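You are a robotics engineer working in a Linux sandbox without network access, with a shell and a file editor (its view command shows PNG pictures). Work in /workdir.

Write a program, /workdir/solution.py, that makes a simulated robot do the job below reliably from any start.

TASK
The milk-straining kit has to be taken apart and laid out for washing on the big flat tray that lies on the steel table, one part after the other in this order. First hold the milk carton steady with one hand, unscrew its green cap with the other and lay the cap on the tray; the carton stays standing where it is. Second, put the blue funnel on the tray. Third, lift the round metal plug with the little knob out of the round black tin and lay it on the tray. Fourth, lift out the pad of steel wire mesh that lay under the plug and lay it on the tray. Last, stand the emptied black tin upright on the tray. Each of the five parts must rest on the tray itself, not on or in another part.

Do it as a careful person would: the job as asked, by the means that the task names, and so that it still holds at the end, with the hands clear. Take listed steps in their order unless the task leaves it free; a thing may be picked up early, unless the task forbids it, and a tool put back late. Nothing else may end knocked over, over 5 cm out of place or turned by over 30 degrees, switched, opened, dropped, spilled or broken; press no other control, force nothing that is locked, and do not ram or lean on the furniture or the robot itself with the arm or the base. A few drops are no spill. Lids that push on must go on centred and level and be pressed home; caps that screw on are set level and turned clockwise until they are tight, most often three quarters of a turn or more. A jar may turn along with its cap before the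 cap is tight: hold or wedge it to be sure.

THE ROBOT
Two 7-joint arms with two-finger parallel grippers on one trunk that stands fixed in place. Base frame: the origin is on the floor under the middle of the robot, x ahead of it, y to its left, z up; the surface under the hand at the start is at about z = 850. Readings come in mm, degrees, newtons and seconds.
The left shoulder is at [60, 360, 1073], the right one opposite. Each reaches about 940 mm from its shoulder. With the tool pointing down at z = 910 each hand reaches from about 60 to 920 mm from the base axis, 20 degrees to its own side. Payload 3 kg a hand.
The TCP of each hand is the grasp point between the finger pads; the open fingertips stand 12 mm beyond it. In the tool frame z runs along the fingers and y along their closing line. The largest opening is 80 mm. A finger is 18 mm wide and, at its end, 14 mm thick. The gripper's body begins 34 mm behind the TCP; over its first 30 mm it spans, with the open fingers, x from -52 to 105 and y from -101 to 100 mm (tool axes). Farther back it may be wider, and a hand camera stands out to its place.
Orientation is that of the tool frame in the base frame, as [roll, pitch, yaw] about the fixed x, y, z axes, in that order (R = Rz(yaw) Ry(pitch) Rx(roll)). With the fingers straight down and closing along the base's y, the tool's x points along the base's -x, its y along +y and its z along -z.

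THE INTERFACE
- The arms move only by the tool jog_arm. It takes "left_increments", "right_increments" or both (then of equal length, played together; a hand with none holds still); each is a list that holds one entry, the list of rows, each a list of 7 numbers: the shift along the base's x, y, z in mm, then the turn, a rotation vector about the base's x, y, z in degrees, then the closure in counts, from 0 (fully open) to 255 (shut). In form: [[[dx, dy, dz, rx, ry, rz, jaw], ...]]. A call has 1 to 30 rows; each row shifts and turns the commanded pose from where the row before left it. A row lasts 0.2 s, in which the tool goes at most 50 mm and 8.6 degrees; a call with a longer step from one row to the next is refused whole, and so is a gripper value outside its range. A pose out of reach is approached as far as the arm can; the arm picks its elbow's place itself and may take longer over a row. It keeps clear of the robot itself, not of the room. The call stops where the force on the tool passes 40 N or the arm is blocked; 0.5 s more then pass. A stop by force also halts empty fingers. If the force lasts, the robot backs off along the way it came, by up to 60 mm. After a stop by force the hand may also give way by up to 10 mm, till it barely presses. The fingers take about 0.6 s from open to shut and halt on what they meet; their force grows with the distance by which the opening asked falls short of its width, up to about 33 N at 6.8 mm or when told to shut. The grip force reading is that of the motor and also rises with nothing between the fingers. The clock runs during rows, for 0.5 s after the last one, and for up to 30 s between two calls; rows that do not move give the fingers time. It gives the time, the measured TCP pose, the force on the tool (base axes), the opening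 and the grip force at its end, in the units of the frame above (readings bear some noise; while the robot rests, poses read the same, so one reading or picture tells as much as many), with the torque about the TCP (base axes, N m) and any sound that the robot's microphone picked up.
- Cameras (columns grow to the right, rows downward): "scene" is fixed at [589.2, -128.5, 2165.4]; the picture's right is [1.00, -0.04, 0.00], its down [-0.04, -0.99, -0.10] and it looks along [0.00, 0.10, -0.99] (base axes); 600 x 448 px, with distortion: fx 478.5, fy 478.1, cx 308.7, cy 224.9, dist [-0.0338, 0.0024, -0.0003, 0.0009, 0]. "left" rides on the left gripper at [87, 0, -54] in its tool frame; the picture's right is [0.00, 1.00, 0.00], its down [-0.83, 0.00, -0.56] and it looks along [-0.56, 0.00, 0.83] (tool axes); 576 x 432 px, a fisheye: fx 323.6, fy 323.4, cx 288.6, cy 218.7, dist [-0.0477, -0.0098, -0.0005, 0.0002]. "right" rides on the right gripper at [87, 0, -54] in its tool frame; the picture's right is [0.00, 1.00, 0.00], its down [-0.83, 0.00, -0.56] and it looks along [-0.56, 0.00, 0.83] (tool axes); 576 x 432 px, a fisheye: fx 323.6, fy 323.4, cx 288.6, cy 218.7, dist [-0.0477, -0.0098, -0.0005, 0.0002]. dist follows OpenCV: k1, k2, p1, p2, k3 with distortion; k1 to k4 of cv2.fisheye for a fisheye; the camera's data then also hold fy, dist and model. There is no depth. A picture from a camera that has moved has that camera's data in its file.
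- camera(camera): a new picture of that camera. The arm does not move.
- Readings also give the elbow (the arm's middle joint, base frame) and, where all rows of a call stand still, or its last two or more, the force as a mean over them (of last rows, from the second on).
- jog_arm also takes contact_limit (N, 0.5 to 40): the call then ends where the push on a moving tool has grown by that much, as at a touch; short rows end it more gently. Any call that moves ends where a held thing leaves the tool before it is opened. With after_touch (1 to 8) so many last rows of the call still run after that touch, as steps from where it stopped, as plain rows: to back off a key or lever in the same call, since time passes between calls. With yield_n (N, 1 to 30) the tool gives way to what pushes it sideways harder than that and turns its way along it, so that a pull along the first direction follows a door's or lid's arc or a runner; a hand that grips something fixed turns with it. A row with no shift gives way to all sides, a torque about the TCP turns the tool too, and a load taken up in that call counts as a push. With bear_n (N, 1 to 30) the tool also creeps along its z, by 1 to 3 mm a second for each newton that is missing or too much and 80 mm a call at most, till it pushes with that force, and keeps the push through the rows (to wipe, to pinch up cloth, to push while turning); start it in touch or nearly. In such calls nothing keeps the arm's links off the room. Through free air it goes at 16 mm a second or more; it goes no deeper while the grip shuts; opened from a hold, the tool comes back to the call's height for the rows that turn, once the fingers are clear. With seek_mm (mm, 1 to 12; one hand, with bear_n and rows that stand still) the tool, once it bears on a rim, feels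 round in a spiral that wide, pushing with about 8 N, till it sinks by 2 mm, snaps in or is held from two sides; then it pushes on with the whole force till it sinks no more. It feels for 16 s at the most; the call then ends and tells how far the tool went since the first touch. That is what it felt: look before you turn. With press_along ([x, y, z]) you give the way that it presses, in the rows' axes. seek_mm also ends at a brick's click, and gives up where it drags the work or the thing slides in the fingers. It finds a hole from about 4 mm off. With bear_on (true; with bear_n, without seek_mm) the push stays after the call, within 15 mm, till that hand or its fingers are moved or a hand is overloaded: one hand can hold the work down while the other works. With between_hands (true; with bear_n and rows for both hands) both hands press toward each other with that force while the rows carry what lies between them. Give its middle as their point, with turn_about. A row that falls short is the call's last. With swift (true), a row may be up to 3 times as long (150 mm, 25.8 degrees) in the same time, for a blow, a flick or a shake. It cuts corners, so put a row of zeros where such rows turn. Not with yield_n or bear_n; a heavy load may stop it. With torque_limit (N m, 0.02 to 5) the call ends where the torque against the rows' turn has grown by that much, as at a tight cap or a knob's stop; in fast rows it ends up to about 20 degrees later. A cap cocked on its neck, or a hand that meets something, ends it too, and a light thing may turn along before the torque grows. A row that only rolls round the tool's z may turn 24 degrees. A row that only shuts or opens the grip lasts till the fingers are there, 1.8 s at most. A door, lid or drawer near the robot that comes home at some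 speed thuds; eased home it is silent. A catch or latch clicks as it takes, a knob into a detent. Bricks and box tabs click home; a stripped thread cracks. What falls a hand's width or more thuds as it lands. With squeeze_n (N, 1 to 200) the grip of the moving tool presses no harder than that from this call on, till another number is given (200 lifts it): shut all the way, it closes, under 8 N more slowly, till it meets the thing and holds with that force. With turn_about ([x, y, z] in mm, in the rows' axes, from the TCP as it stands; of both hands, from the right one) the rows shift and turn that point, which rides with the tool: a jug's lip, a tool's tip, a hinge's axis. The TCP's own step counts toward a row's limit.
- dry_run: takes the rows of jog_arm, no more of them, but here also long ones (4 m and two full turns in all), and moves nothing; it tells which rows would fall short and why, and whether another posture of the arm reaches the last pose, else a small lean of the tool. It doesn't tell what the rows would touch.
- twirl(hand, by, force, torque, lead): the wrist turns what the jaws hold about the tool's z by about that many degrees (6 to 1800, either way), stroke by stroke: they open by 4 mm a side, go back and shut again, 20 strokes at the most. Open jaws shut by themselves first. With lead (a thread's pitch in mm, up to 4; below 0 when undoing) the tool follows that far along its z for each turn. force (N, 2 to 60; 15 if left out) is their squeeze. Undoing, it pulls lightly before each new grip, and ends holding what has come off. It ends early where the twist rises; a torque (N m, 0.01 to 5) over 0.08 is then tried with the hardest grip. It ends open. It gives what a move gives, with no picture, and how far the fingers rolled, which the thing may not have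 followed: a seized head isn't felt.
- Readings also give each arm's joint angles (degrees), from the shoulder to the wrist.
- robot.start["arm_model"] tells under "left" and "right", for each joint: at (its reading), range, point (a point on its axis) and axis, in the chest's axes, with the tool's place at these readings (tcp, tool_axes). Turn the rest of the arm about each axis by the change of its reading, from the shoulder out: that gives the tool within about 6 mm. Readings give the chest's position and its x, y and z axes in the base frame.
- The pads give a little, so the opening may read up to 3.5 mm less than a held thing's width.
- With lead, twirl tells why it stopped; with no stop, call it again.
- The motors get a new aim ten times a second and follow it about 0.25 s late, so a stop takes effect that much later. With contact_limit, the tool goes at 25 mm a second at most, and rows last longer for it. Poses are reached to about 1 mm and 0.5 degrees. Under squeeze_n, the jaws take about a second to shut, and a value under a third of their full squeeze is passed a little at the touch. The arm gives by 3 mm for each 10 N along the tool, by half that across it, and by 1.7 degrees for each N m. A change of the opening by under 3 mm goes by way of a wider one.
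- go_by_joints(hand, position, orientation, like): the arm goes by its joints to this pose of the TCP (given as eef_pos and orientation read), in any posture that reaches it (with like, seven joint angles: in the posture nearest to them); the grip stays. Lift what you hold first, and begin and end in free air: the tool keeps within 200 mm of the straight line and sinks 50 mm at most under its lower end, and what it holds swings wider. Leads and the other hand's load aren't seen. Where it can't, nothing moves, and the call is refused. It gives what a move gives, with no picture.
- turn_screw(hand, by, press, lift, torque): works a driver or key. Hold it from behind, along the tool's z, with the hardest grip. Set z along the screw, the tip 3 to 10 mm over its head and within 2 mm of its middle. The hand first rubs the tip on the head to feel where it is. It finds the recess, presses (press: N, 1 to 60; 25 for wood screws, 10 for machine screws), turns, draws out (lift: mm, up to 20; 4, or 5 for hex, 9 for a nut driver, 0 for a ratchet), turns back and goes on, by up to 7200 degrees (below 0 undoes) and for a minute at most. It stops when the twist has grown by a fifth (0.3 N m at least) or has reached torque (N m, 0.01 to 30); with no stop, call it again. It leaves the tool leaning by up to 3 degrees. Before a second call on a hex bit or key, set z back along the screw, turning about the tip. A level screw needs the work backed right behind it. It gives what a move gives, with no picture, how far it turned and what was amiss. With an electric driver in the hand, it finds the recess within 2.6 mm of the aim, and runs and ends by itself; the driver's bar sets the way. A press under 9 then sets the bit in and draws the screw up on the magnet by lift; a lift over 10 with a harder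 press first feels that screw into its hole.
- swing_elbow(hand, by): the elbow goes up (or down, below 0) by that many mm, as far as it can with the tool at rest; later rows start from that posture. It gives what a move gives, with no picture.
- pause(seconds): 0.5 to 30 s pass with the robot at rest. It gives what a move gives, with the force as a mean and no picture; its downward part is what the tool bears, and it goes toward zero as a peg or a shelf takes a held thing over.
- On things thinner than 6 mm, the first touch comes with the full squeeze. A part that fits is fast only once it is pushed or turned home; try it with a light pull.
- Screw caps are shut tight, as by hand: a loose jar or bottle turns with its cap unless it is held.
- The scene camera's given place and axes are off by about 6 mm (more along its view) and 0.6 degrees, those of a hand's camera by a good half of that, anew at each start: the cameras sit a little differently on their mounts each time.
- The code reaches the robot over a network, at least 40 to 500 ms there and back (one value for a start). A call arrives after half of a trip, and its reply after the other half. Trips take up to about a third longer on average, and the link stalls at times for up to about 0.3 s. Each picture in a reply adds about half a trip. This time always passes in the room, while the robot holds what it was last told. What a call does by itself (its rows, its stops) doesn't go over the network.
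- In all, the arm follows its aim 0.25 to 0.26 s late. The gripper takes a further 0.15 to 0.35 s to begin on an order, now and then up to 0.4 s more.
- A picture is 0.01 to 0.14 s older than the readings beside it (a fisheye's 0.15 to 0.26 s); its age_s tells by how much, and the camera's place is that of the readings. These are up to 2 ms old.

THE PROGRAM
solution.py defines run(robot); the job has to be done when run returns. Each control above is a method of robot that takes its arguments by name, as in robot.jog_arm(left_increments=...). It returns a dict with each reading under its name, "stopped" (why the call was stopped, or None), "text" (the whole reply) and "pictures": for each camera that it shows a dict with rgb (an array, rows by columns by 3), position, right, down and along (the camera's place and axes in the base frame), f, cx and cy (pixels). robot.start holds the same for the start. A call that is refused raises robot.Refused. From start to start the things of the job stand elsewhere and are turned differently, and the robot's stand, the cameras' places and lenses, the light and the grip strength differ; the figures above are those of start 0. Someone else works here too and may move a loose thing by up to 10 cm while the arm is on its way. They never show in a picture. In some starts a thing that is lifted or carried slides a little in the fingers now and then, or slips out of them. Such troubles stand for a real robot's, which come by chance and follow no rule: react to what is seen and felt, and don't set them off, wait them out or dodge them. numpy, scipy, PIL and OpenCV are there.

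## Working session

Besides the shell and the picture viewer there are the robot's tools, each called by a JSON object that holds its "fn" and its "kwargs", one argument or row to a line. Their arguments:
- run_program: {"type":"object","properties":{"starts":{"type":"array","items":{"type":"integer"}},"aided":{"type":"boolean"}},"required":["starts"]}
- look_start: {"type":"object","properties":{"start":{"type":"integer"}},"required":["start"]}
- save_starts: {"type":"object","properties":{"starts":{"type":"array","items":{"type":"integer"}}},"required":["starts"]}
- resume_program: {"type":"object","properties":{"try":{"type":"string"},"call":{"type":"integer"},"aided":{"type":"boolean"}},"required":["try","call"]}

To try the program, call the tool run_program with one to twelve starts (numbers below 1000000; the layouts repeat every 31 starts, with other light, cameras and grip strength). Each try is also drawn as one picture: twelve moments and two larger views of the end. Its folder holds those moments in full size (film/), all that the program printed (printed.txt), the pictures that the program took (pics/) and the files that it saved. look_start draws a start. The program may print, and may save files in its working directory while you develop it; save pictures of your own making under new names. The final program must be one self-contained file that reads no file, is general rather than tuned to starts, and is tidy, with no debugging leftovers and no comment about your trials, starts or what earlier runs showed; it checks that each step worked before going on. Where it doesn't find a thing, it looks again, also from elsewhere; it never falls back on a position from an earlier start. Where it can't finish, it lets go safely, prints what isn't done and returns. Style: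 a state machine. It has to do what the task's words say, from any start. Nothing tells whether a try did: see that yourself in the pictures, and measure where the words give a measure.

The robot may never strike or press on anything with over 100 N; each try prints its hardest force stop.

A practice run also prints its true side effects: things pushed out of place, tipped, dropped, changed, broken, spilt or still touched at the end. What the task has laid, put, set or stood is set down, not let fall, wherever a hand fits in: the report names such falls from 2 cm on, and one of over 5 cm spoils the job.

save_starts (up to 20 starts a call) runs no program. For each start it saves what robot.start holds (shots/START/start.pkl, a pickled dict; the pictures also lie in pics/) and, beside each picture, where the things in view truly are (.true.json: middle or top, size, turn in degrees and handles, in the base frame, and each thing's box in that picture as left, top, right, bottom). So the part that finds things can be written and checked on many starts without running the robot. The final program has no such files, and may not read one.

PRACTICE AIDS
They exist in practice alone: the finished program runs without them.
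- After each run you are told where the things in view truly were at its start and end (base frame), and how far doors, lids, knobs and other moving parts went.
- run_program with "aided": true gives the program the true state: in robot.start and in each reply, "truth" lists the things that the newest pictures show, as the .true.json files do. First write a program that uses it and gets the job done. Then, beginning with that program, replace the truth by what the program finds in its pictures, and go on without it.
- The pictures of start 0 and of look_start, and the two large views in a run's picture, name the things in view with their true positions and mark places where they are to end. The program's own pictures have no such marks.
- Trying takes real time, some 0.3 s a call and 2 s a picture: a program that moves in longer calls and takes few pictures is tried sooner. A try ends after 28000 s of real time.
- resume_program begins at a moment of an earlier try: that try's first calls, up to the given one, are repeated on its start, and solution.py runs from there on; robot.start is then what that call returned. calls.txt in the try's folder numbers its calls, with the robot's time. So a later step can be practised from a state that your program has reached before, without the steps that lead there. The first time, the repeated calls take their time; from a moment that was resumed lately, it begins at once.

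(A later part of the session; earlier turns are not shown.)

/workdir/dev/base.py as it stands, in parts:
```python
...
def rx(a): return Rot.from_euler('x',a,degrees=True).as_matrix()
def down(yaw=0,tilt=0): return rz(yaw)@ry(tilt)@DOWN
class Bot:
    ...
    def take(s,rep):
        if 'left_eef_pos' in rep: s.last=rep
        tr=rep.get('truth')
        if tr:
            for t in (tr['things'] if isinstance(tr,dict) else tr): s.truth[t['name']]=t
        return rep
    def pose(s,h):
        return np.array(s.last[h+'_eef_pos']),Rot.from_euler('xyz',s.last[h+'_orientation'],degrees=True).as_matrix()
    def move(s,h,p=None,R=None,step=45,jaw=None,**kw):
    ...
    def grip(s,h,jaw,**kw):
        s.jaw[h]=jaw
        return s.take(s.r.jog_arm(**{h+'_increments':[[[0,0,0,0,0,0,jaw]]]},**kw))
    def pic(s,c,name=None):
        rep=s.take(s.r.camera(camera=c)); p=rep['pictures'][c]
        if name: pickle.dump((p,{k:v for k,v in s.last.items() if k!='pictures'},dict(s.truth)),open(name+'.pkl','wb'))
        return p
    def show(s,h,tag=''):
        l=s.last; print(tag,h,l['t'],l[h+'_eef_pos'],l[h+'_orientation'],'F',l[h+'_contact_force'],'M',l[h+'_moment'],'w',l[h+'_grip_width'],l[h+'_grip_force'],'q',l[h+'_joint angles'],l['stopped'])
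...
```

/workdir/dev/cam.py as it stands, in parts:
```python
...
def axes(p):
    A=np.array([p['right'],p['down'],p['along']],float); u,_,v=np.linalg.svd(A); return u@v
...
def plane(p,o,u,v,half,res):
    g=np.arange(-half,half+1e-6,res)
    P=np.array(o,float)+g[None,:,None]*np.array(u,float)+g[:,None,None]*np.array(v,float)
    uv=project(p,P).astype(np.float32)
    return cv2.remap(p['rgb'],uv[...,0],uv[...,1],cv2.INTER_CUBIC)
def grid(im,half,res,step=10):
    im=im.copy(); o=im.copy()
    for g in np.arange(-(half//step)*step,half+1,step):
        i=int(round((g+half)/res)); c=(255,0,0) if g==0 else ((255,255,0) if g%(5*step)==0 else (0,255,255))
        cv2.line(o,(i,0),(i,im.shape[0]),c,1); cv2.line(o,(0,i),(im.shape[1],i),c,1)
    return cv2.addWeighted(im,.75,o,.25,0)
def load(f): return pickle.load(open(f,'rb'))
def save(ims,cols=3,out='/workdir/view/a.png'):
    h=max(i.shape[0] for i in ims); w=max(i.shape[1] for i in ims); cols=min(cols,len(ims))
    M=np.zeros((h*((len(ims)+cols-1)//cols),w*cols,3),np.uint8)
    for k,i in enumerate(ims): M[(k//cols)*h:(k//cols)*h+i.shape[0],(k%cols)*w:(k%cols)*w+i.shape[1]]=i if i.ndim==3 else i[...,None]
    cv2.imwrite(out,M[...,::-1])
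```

View /workdir/view/a.png

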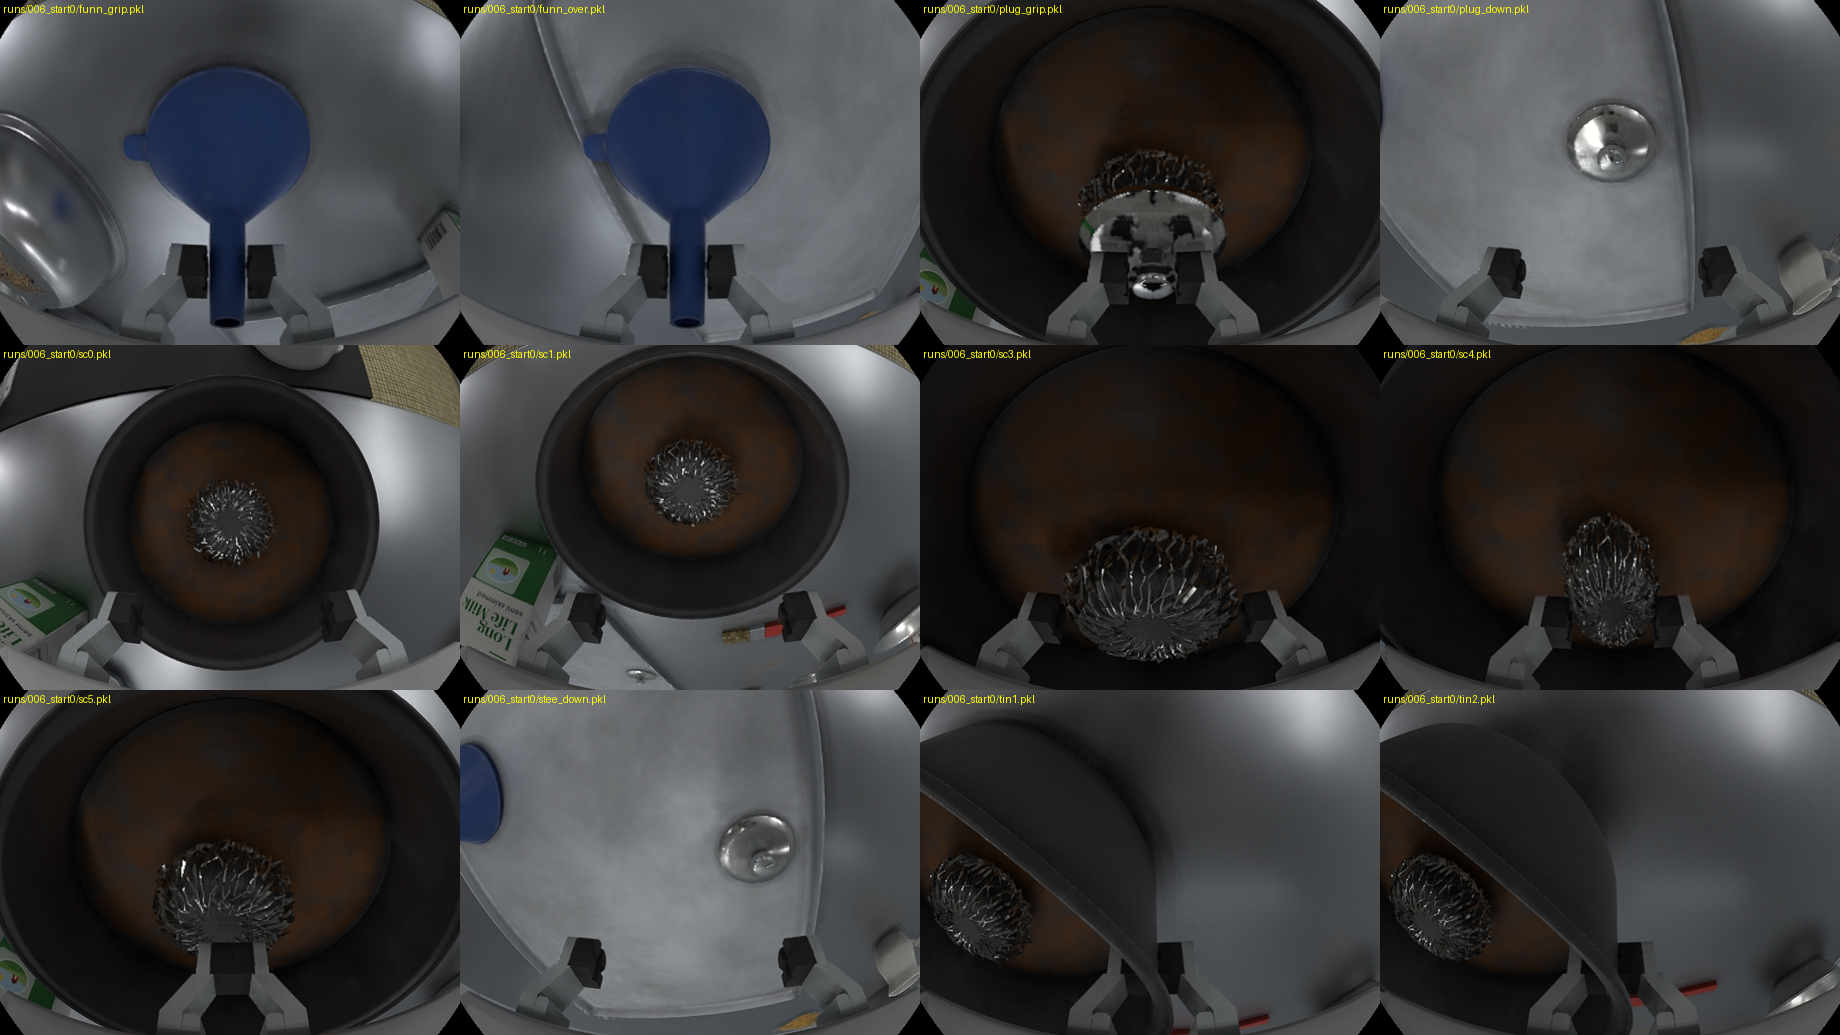

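```bash
cd /workdir; grep -n camera runs/006_start0/calls.txt | sed -n 10,22p | tr '\n' ' '; cat dev/base.py dev/kin.py > solution.py; cat >> solution.py <<'EOF'
def run(robot):
    b=Bot(robot); T=b.truth; h='left'
    b.move(h,[370,250,960],down(0)); b.move(h,[370,250,912],jaw=100); b.grip(h,255); b.move(h,[370,250,1000]); b.move(h,[640,250,1000]); b.move(h,[760,100,900]); b.move(h,[760,100,870],contact_limit=3); b.grip(h,0); b.move(h,[640,250,1000]); b.move(h,[370,250,1000])
    for z,sq,tilt in [(870,3,0),(870,6,0),(870,12,0),(887,3,0),(887,6,0),(890,3,0),(878,6,8),(878,15,8)]:
        b.pic(h); c=np.array(T['steel scourer']['centre']); print('TEST',z,sq,tilt,c)
        b.move(h,[c[0],c[1],915],rx(tilt)@down(0)); b.move(h,[c[0],c[1],900],rx(tilt)@down(0))
        b.move(h,[c[0],c[1],z],rx(tilt)@down(0),contact_limit=3,step=2); b.show(h,'deep')
        b.grip(h,255,squeeze_n=sq); b.take(robot.pause(seconds=1)); b.show(h,'shut'); p=b.pose(h)[0]
        b.move(h,p+[0,0,40],step=8); b.take(robot.pause(seconds=3)); b.show(h,'up'); b.pic(h,f'sc_{z}_{sq}'); print('  ',T['steel scourer']['centre'],T['steel scourer']['tilt'],T['cake tin']['centre'])
        b.move(h,p+[0,0,3],step=8); b.grip(h,0); b.move(h,[370,250,950],down(0))
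EOF
```

```text
30:30 38.6 s camera 31:31 38.8 s camera 35:35 46.1 s camera 38:38 48.7 s camera 39:39 48.9 s camera 42:42 54.3 s camera 44:44 56.9 s camera 46:46 59.5 s camera 48:48 63.9 s camera 49:49 64.0 s camera 52:52 68.0 s camera 53:53 68.2 s camera 56:56 71.2 s camera 
```

{"fn": "run_program", "kwargs": {
  "starts": [0],
  "aided": true
}}

```text
start 0: the program ran to its end; ended at 162 s after 106 calls; force stops 1, the hardest at 40 N; side effects: none; picture: runs/007_start0/film.png
truly, at the start (base frame, mm): long life milk carton middle [475.0, 45.0, 951.0], turned 71.0 degrees; funnel middle [364.0, -254.0, 912.0], turned -91.0 degrees; baking tray middle [872.0, 0.0, 860.0], turned 14.0 degrees; plug middle [370.0, 250.0, 902.0], turned -90.0 degrees; steel scourer middle [370.0, 250.0, 871.0], turned -90.0 degrees; cake tin middle [370.0, 250.0, 887.0], turned -90.0 degrees; lid middle [475.0, 45.0, 1051.0], turned 71.0 degrees; pastry brush middle [620.0, 400.0, 855.0], turned -78.0 degrees
truly, at the end (base frame, mm): long life milk carton middle [475.0, 45.0, 951.0], turned 71.0 degrees; funnel middle [364.0, -254.0, 912.0], turned -91.0 degrees; baking tray middle [872.0, 0.0, 860.0], turned 14.0 degrees; plug middle [760.0, 100.0, 867.0], turned -90.0 degrees; steel scourer middle [377.0, 276.0, 871.0], turned -90.0 degrees; cake tin middle [373.0, 251.0, 887.0], turned -90.0 degrees; lid middle [475.0, 45.0, 1051.0], turned 71.0 degrees; pastry brush middle [620.0, 400.0, 855.0], turned -78.0 degrees
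] None
   [373.0, 276.0, 914.0] 0 [372.0, 251.0, 887.0]
TEST 890 3 0 [374. 275. 871.]
deep left 110.0 [374.1, 274.4, 891.0] [179.9, -0.1, 179.9] F [-0.2, 0.3, 0.1] M [0.02, -0.01, 0.0] w 80.0 0.1 q [6.7, -17.3, 10.3, 169.3, 6.5, 28.0, 10.7] None
shut left 114.0 [374.1, 274.1, 890.8] [179.9, 0.2, -179.9] F [0.2, 0.0, 1.2] M [0.1, -0.01, -0.03] w 56.9 5.3 q [6.6, -17.3, 10.5, 169.4, 6.4, 27.7, 11.1] None
STOP stopped in row 5 (left hand): the held thing left the tool; the commanded pose is now the measured one
up left 119.8 [373.6, 274.0, 930.6] [-179.8, 0.1, 179.7] F [0.0, 0.2, -0.7] M [0.01, 0.02, 0.0] w 0.1 16.9 q [7.4, -25.6, 9.4, 168.2, 7.0, 37.2, 10.1] None
   [373.0, 274.0, 871.0] 0 [372.0, 251.0, 887.0]
TEST 878 6 8 [375. 275. 871.]
STOP stopped in row 12 (left hand): the force on the tool changed by as much as was asked; the commanded pose now lies on the row's line, as far along as the tool got
deep left 129.0 [374.9, 274.3, 880.1] [172.0, 0.1, 179.7] F [0.4, -0.7, -0.1] M [0.04, 0.01, 0.02] w 80.2 0.0 q [-0.1, -14.4, 19.0, 167.8, -6.3, 28.3, 23.7] stopped in row 12 (left hand): the force on the tool changed by as much as was asked; the commanded pose now lies on the row's line, as far along as the tool got
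shut left 133.7 [375.2, 275.4, 880.0] [171.9, -0.2, 179.8] F [0.1, 0.6, -0.3] M [-0.01, 0.01, 0.01] w 60.8 4.0 q [-0.1, -14.3, 18.9, 167.6, -6.4, 28.8, 23.6] None
up left 138.9 [374.6, 274.5, 920.4] [171.9, -0.2, 179.8] F [-0.5, 0.1, -0.6] M [0.03, -0.04, 0.02] w 59.2 3.3 q [3.0, -22.7, 16.8, 166.7, -2.0, 37.9, 19.8] None
   [374.0, 276.0, 913.0] 2 [373.0, 251.0, 887.0]
TEST 878 15 8 [376. 277. 871.]
STOP stopped in row 12 (left hand): the force on the tool changed by as much as was asked; the commanded pose now lies on the row's line, as far along as the tool got
deep left 148.3 [375.4, 277.4, 879.9] [171.7, 0.2, -179.8] F [-0.1, -0.8, 1.0] M [0.06, 0.01, -0.01] w 80.1 0.0 q [-0.9, -14.5, 19.4, 167.9, -6.8, 28.3, 24.1] stopped in row 12 (left hand): the force on the tool changed by as much as was asked; the commanded pose now lies on the row's line, as far along as the tool got
shut left 151.3 [375.5, 277.6, 880.7] [171.7, 0.3, 179.9] F [0.0, -1.0, 3.7] M [0.08, -0.03, -0.03] w 51.3 8.4 q [-0.8, -14.7, 19.3, 168.0, -6.8, 28.3, 23.8] None
up left 156.6 [376.1, 277.9, 919.5] [172.0, 0.2, 179.8] F [-0.5, 0.3, 0.0] M [0.01, -0.02, 0.03] w 42.0 13.7 q [2.4, -22.6, 16.8, 167.0, -2.2, 37.0, 19.5] None
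   [376.0, 280.0, 907.0] 11 [373.0, 251.0, 887.0]
```

```bash
cd /workdir; D=$(ls -d runs/* | tail -1); sed 's/ q \[.*//' $D/printed.txt | cut -c1-150
```

```text
STOP stopped in row 1 (left hand): the force on the tool changed by as much as was asked; the commanded pose now lies on the row's line, as far along 
TEST 870 3 0 [370. 249. 871.]
STOP stopped in row 10 (left hand): the force on the tool changed by as much as was asked; the commanded pose now lies on the row's line, as far along
deep left 20.9 [369.0, 248.2, 885.0] [180.0, 0.3, -180.0] F [-0.4, 0.4, 0.2] M [-0.12, 0.01, -0.02] w 80.3 0.0
shut left 24.3 [368.9, 247.8, 884.7] [-179.8, 0.2, 180.0] F [0.6, -0.2, 0.0] M [0.02, 0.0, -0.01] w 65.3 0.3
up left 29.5 [369.4, 248.1, 924.7] [-179.8, 0.2, 180.0] F [0.1, 0.5, -0.2] M [0.03, 0.01, 0.0] w 63.0 2.2
   [370.0, 248.0, 912.0] 1 [370.0, 249.0, 887.0]
TEST 870 6 0 [370. 247. 871.]
STOP stopped in row 9 (left hand): the force on the tool changed by as much as was asked; the commanded pose now lies on the row's line, as far along 
deep left 38.0 [371.5, 247.2, 885.3] [-179.7, 0.1, 179.9] F [-0.4, 0.4, 0.5] M [-0.06, 0.0, 0.04] w 80.0 0.1
shut left 42.7 [371.5, 247.5, 885.3] [-179.9, 0.2, 180.0] F [0.3, 1.6, 0.4] M [-0.15, -0.06, -0.04] w 60.3 4.3
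up left 47.9 [369.5, 246.8, 924.4] [-180.0, 0.1, 180.0] F [-0.2, -0.1, 0.2] M [-0.01, -0.01, 0.04] w 59.1 4.0
   [368.0, 247.0, 913.0] 1 [370.0, 249.0, 887.0]
TEST 870 12 0 [371. 249. 871.]
STOP stopped in row 9 (left hand): the force on the tool changed by as much as was asked; the commanded pose now lies on the row's line, as far along 
deep left 56.3 [372.1, 248.6, 884.7] [180.0, -0.1, 179.9] F [0.5, -0.6, 0.7] M [0.03, -0.01, -0.02] w 80.0 0.1
shut left 60.1 [371.7, 249.0, 885.0] [-179.9, 0.3, 179.9] F [-0.3, -0.3, 0.1] M [-0.04, -0.06, 0.0] w 55.1 8.4
STOP stopped in row 5 (left hand): the held thing left the tool; the commanded pose is now the measured one
up left 65.5 [372.4, 247.7, 920.2] [-179.9, 0.3, 179.9] F [0.0, -0.5, 0.2] M [-0.04, 0.0, 0.0] w 0.0 13.6
   [371.0, 261.0, 871.0] 0 [370.0, 249.0, 887.0]
STOP stopped in row 5 (left hand): the force on the tool passed its limit at 40 N (the readings are from after the stop); the commanded pose is now th
TEST 887 3 0 [372. 279. 871.]
STOP stopped in row 6 (left hand): the force on the tool changed by as much as was asked; the commanded pose now lies on the row's line, as far along 
deep left 74.0 [372.1, 279.1, 891.0] [-180.0, -0.1, 179.8] F [-0.1, 0.1, 0.0] M [-0.02, -0.01, -0.04] w 80.2 0.1
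shut left 78.4 [372.2, 279.1, 891.0] [-180.0, -0.1, 179.8] F [0.3, -0.6, 0.3] M [0.02, 0.01, 0.01] w 59.4 1.4
STOP stopped in row 5 (left hand): the held thing left the tool; the commanded pose is now the measured one
up left 83.7 [372.3, 278.5, 923.5] [-180.0, -0.1, 179.8] F [0.2, 0.7, 0.2] M [0.0, 0.01, -0.02] w 0.8 0.0
   [372.0, 278.0, 871.0] 0 [371.0, 251.0, 887.0]
TEST 887 6 0 [373. 275. 871.]
STOP stopped in row 8 (left hand): the force on the tool changed by as much as was asked; the commanded pose now lies on the row's line, as far along 
deep left 93.0 [372.3, 275.9, 890.9] [-180.0, 0.3, -179.7] F [-1.0, -0.1, 2.4] M [0.23, -0.05, 0.07] w 79.8 0.1
shut left 96.7 [373.0, 275.8, 890.8] [179.9, -0.1, -179.7] F [0.2, 0.5, 0.4] M [0.04, 0.01, 0.02] w 58.3 2.8
up left 102.4 [372.6, 276.3, 931.3] [179.9, 0.0, -179.7] F [-0.4, -0.1, 0.1] M [-0.01, -0.01, 0.04] w 55.7 3.8
   [373.0, 276.0, 914.0] 0 [372.0, 251.0, 887.0]
TEST 890 3 0 [374. 275. 871.]
deep left 110.0 [374.1, 274.4, 891.0] [179.9, -0.1, 179.9] F [-0.2, 0.3, 0.1] M [0.02, -0.01, 0.0] w 80.0 0.1
shut left 114.0 [374.1, 274.1, 890.8] [179.9, 0.2, -179.9] F [0.2, 0.0, 1.2] M [0.1, -0.01, -0.03] w 56.9 5.3
STOP stopped in row 5 (left hand): the held thing left the tool; the commanded pose is now the measured one
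up left 119.8 [373.6, 274.0, 930.6] [-179.8, 0.1, 179.7] F [0.0, 0.2, -0.7] M [0.01, 0.02, 0.0] w 0.1 16.9
   [373.0, 274.0, 871.0] 0 [372.0, 251.0, 887.0]
TEST 878 6 8 [375. 275. 871.]
STOP stopped in row 12 (left hand): the force on the tool changed by as much as was asked; the commanded pose now lies on the row's line, as far along
deep left 129.0 [374.9, 274.3, 880.1] [172.0, 0.1, 179.7] F [0.4, -0.7, -0.1] M [0.04, 0.01, 0.02] w 80.2 0.0
shut left 133.7 [375.2, 275.4, 880.0] [171.9, -0.2, 179.8] F [0.1, 0.6, -0.3] M [-0.01, 0.01, 0.01] w 60.8 4.0
up left 138.9 [374.6, 274.5, 920.4] [171.9, -0.2, 179.8] F [-0.5, 0.1, -0.6] M [0.03, -0.04, 0.02] w 59.2 3.3
   [374.0, 276.0, 913.0] 2 [373.0, 251.0, 887.0]
TEST 878 15 8 [376. 277. 871.]
STOP stopped in row 12 (left hand): the force on the tool changed by as much as was asked; the commanded pose now lies on the row's line, as far along
deep left 148.3 [375.4, 277.4, 879.9] [171.7, 0.2, -179.8] F [-0.1, -0.8, 1.0] M [0.06, 0.01, -0.01] w 80.1 0.0
shut left 151.3 [375.5, 277.6, 880.7] [171.7, 0.3, 179.9] F [0.0, -1.0, 3.7] M [0.08, -0.03, -0.03] w 51.3 8.4
up left 156.6 [376.1, 277.9, 919.5] [172.0, 0.2, 179.8] F [-0.5, 0.3, 0.0] M [0.01, -0.02, 0.03] w 42.0 13.7
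   [376.0, 280.0, 907.0] 11 [373.0, 251.0, 887.0]
```

```bash
cd /workdir; cat > /tmp/m.py <<'EOF'
import sys; sys.path.insert(0,'dev')
from cam import *
from base import *
ims=[]
acc=[]
for s in range(31):
    d=pickle.load(open(f'shots/{s}/start.pkl','rb'))
    for h in ('left','right'):
        p=d['pictures'][h]; R=Rot.from_euler('xyz',d[h+'_orientation'],degrees=True).as_matrix(); t=np.array(d[h+'_eef_pos'])
        if s<4: print(s,h,(R.T@(p['position']-t)).round(1),(axes(p)@R).round(3).tolist(),p['f'],p['cx'],p['cy'],p['dist'],d[h+'_grip_width'])
        if s<3:
            for sg in (-1,1):
                im=plane(p,t+R@[9,sg*50,-5],R@[0,1,0],R@[0,0,-1],25,0.125)
                ims.append(grid((255*(im/255.)**0.6).astype(np.uint8),25,0.125,5))
save(ims,4)
EOF
python3 /tmp/m.py
```

```text
0 left [ 86.9   0.8 -52.6] [[-0.0, 1.0, 0.001], [-0.827, 0.0, -0.562], [-0.562, -0.001, 0.827]] 323.6 288.6 218.7 [-0.0477 -0.0098 -0.0005  0.0002] 80.1
0 right [ 87.2   0.1 -53.1] [[-0.0, 1.0, 0.001], [-0.827, -0.0, -0.562], [-0.562, -0.001, 0.827]] 323.6 288.6 218.7 [-0.0477 -0.0098 -0.0005  0.0002] 80.2
1 left [ 86.5   0.5 -52.8] [[0.0, 1.0, -0.001], [-0.827, -0.0, -0.563], [-0.563, 0.001, 0.827]] 323.6 288.6 218.7 [-0.0477 -0.0098 -0.0005  0.0002] 79.8
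1 right [ 86.9   0.3 -53.2] [[0.0, 1.0, -0.001], [-0.827, -0.0, -0.563], [-0.563, 0.001, 0.827]] 323.6 288.6 218.7 [-0.0477 -0.0098 -0.0005  0.0002] 80.0
2 left [ 86.   -0.4 -52.7] [[-0.001, 1.0, 0.001], [-0.827, -0.0, -0.562], [-0.562, -0.001, 0.827]] 323.6 288.6 218.7 [-0.0477 -0.0098 -0.0005  0.0002] 79.9
2 right [ 86.5   0.4 -53.6] [[-0.0, 1.0, 0.001], [-0.827, 0.0, -0.562], [-0.562, -0.001, 0.827]] 323.6 288.6 218.7 [-0.0477 -0.0098 -0.0005  0.0002] 79.9
3 left [ 86.2   0.8 -52.9] [[0.0, 1.0, 0.001], [-0.827, 0.001, -0.562], [-0.562, -0.0, 0.827]] 323.6 288.6 218.7 [-0.0477 -0.0098 -0.0005  0.0002] 79.8
3 right [ 86.9   0.4 -53. ] [[0.001, 1.0, 0.001], [-0.827, 0.001, -0.562], [-0.562, -0.0, 0.827]] 323.6 288.6 218.7 [-0.0477 -0.0098 -0.0005  0.0002] 80.0
```

View /workdir/view/a.png

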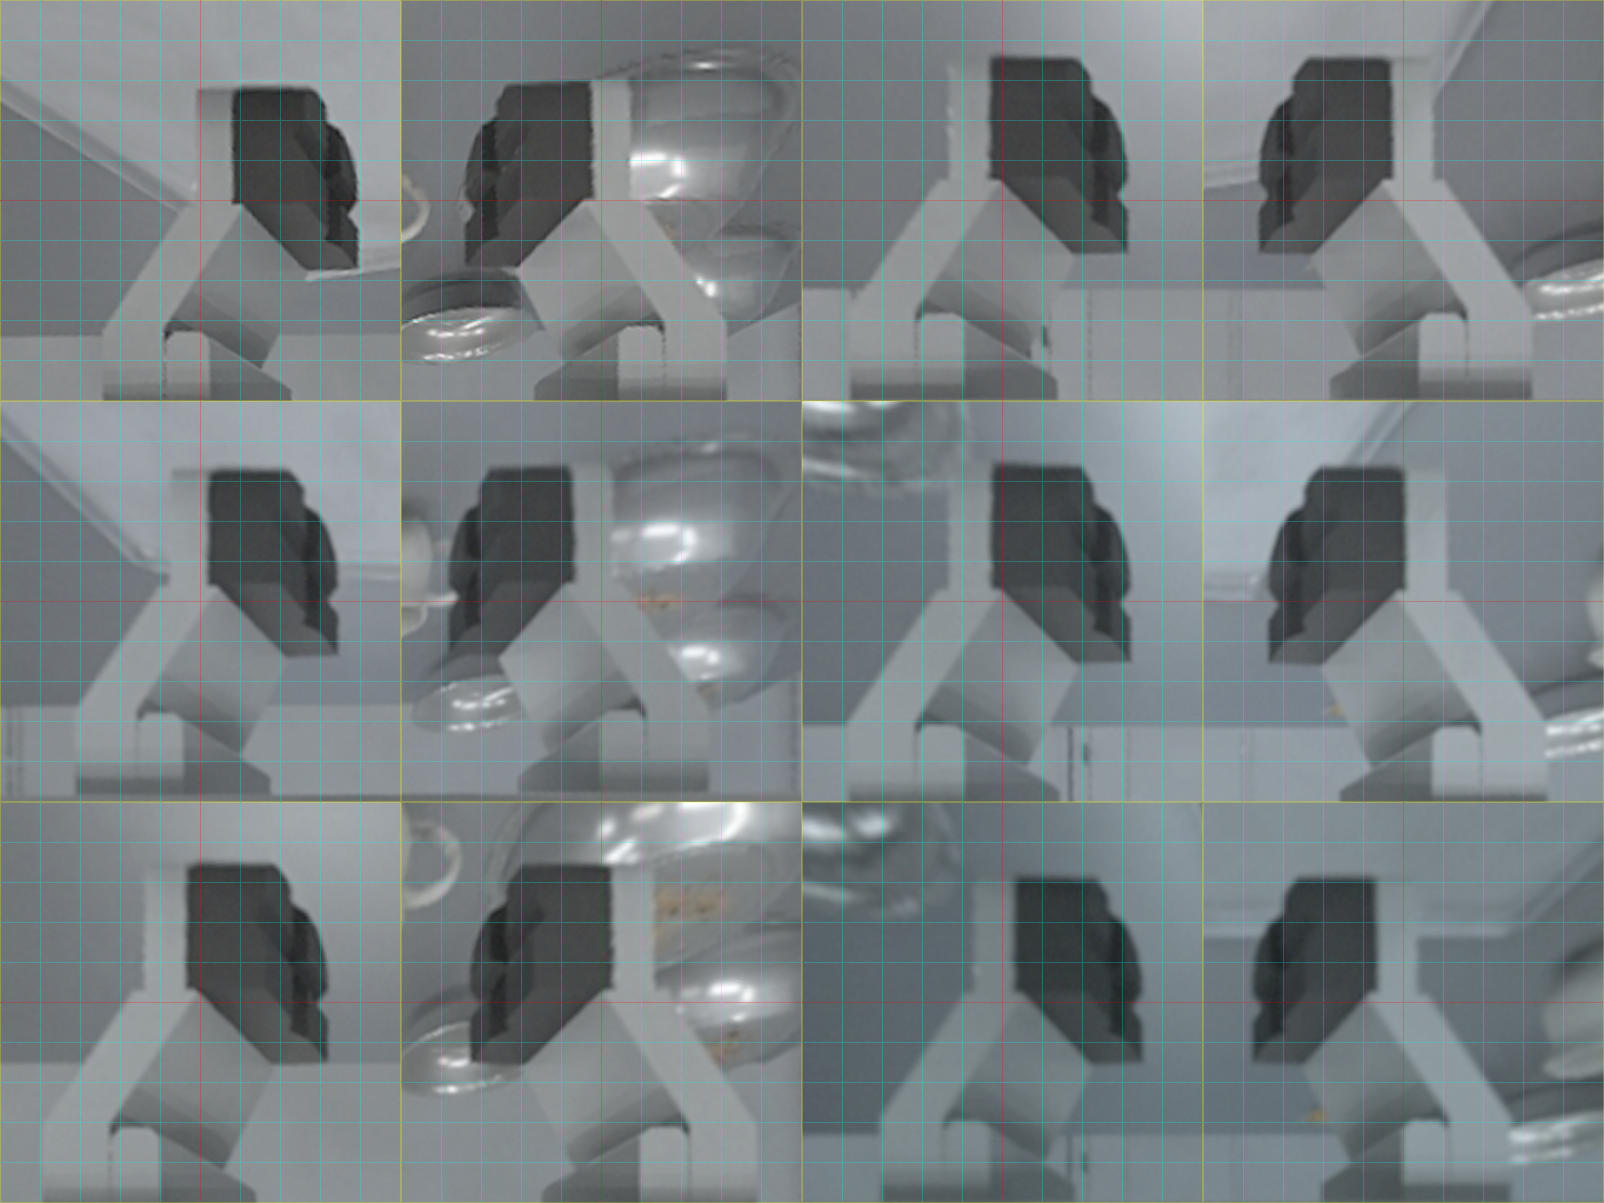

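```bash
cd /workdir; cat > /tmp/m.py <<'EOF'
import sys,glob; sys.path.insert(0,'dev')
from cam import *
from base import *
np.set_printoptions(precision=2,suppress=True,linewidth=150)
for f in sorted(glob.glob('runs/004*/*.pkl')):
    p,d,_=load(f); h='left' if 'plug' in f else 'right'
    R=Rot.from_euler('xyz',d[h+'_orientation'],degrees=True).as_matrix(); t=np.array(d[h+'_eef_pos'])
    print(f,(R.T@(p['position']-t)), (axes(p)@R)[2]*100, p['age_s'])
res=.25; half=25
PAD=np.array([(40,-12),(48.5,-3.5),(48.5,12),(39,12),(36.5,8),(33.5,4),(32.5,-1),(32.5,-12)])
def mask(poly):
    m=np.zeros((201,201),np.uint8); cv2.fillPoly(m,[np.round(np.c_[(poly[:,0]-45+half)/res,(half-poly[:,1])/res]*16).astype(np.int32)],255,shift=4); return m
m=mask(PAD)/255.; K=(cv2.GaussianBlur(m,(0,0),1.5)-cv2.GaussianBlur(m,(0,0),4)).astype(np.float32)[36:-36,36:-36]
out=[];ims=[];A=[]
for s in range(31):
    d=pickle.load(open(f'shots/{s}/start.pkl','rb'))
    for h in ('left','right'):
        p=dict(d['pictures'][h]); R=Rot.from_euler('xyz',d[h+'_orientation'],degrees=True).as_matrix(); t=np.array(d[h+'_eef_pos'])
        p['position']=t+R@[87,0,-54]
        row=[]
        for sg in (-1,1):
            im=plane(p,t+R@[9,sg*45,0],R@[0,sg,0],R@[0,0,-1],half,res); g=np.log(im.mean(2)+8).astype(np.float32)
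            c=-cv2.matchTemplate(g,K-K.mean(),cv2.TM_CCORR_NORMED if 0 else cv2.TM_CCOEFF_NORMED); i,j=np.unravel_index(c.argmax(),c.shape)
            row+=[(j-36)*res,-(i-36)*res,c.max()]
            A.append(np.roll(im,(36-i,36-j),(0,1)).astype(float))
        out.append(row)
out=np.array(out); print(out[:12]); print(out.mean(0),out.std(0),out.min(0))
print('lat',((out[:,3]-out[:,0])/2).std(),'scale',((out[:,3]+out[:,0])/2).std(),'z',((out[:,1]+out[:,4])/2).std(),'roll',((out[:,1]-out[:,4])/2).std())
M=np.mean(A,0); M=cv2.resize((255*(M/M.max())).astype(np.uint8),(804,804),interpolation=cv2.INTER_CUBIC)
M=grid(M,25,res/4,5); cv2.polylines(M,[np.round(np.c_[(PAD[:,0]-45+half)/res*4+1.5,(half-PAD[:,1])/res*4+1.5]).astype(np.int32)],True,(255,0,255)); save([M])
EOF
python3 /tmp/m.py
```

```text
runs/004_start0/cap1.pkl [ 85.93   0.77 -52.74] [-56.05  -0.08  82.82] 0.188
runs/004_start0/cap2.pkl [ 87.48  -0.23 -53.69] [-56.31   0.04  82.64] 0.21
runs/004_start0/cap3.pkl [ 86.9    0.64 -53.12] [-56.05  -0.11  82.82] 0.21
runs/004_start0/fun1.pkl [ 85.44   0.03 -53.2 ] [-56.11  -0.12  82.77] 0.202
runs/004_start0/fun2.pkl [ 86.69  -0.29 -52.72] [-56.18   0.05  82.73] 0.216
runs/004_start0/hand1.pkl [ 87.54   0.01 -53.3 ] [-56.25  -0.05  82.68] 0.215
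runs/004_start0/hand2.pkl [ 87.     0.41 -52.92] [-56.1   -0.15  82.78] 0.195
runs/004_start0/plug1.pkl [ 87.28   0.73 -52.7 ] [-56.19  -0.07  82.72] 0.216
runs/004_start0/plug2.pkl [ 86.51   0.83 -52.65] [-56.27  -0.08  82.67] 0.217
[[-1.5  -4.25  0.34 -0.25 -2.    0.3 ]
 [ 2.5   0.    0.39 -0.5  -0.25  0.41]
 [ 1.25 -1.    0.37 -2.25 -0.75  0.31]
 [ 2.5  -0.75  0.37  1.   -0.75  0.38]
 [ 2.5  -0.25  0.33  3.25  0.    0.28]
 [ 0.75 -1.    0.35 -1.75 -1.25  0.32]
 [ 0.25 -0.25  0.38  0.75  0.    0.36]
 [ 1.25 -6.25  0.36  2.   -5.75  0.35]
 [-2.5  -1.5   0.39  2.25 -1.25  0.35]
 [-0.5  -0.75  0.41  3.5  -0.5   0.33]
 [ 2.5  -5.    0.36 -0.5  -4.5   0.33]
 [ 2.   -2.75  0.38 -1.75 -3.    0.38]]
[ 1.04 -2.36  0.36  0.25 -2.18  0.34] [2.37 2.89 0.03 2.16 2.71 0.03] [-4.25 -8.75  0.3  -5.5  -7.75  0.28]
lat 1.9435693011858277 scale 1.1622839611056743 z 2.787337579202965 roll 0.2688340048513433
```

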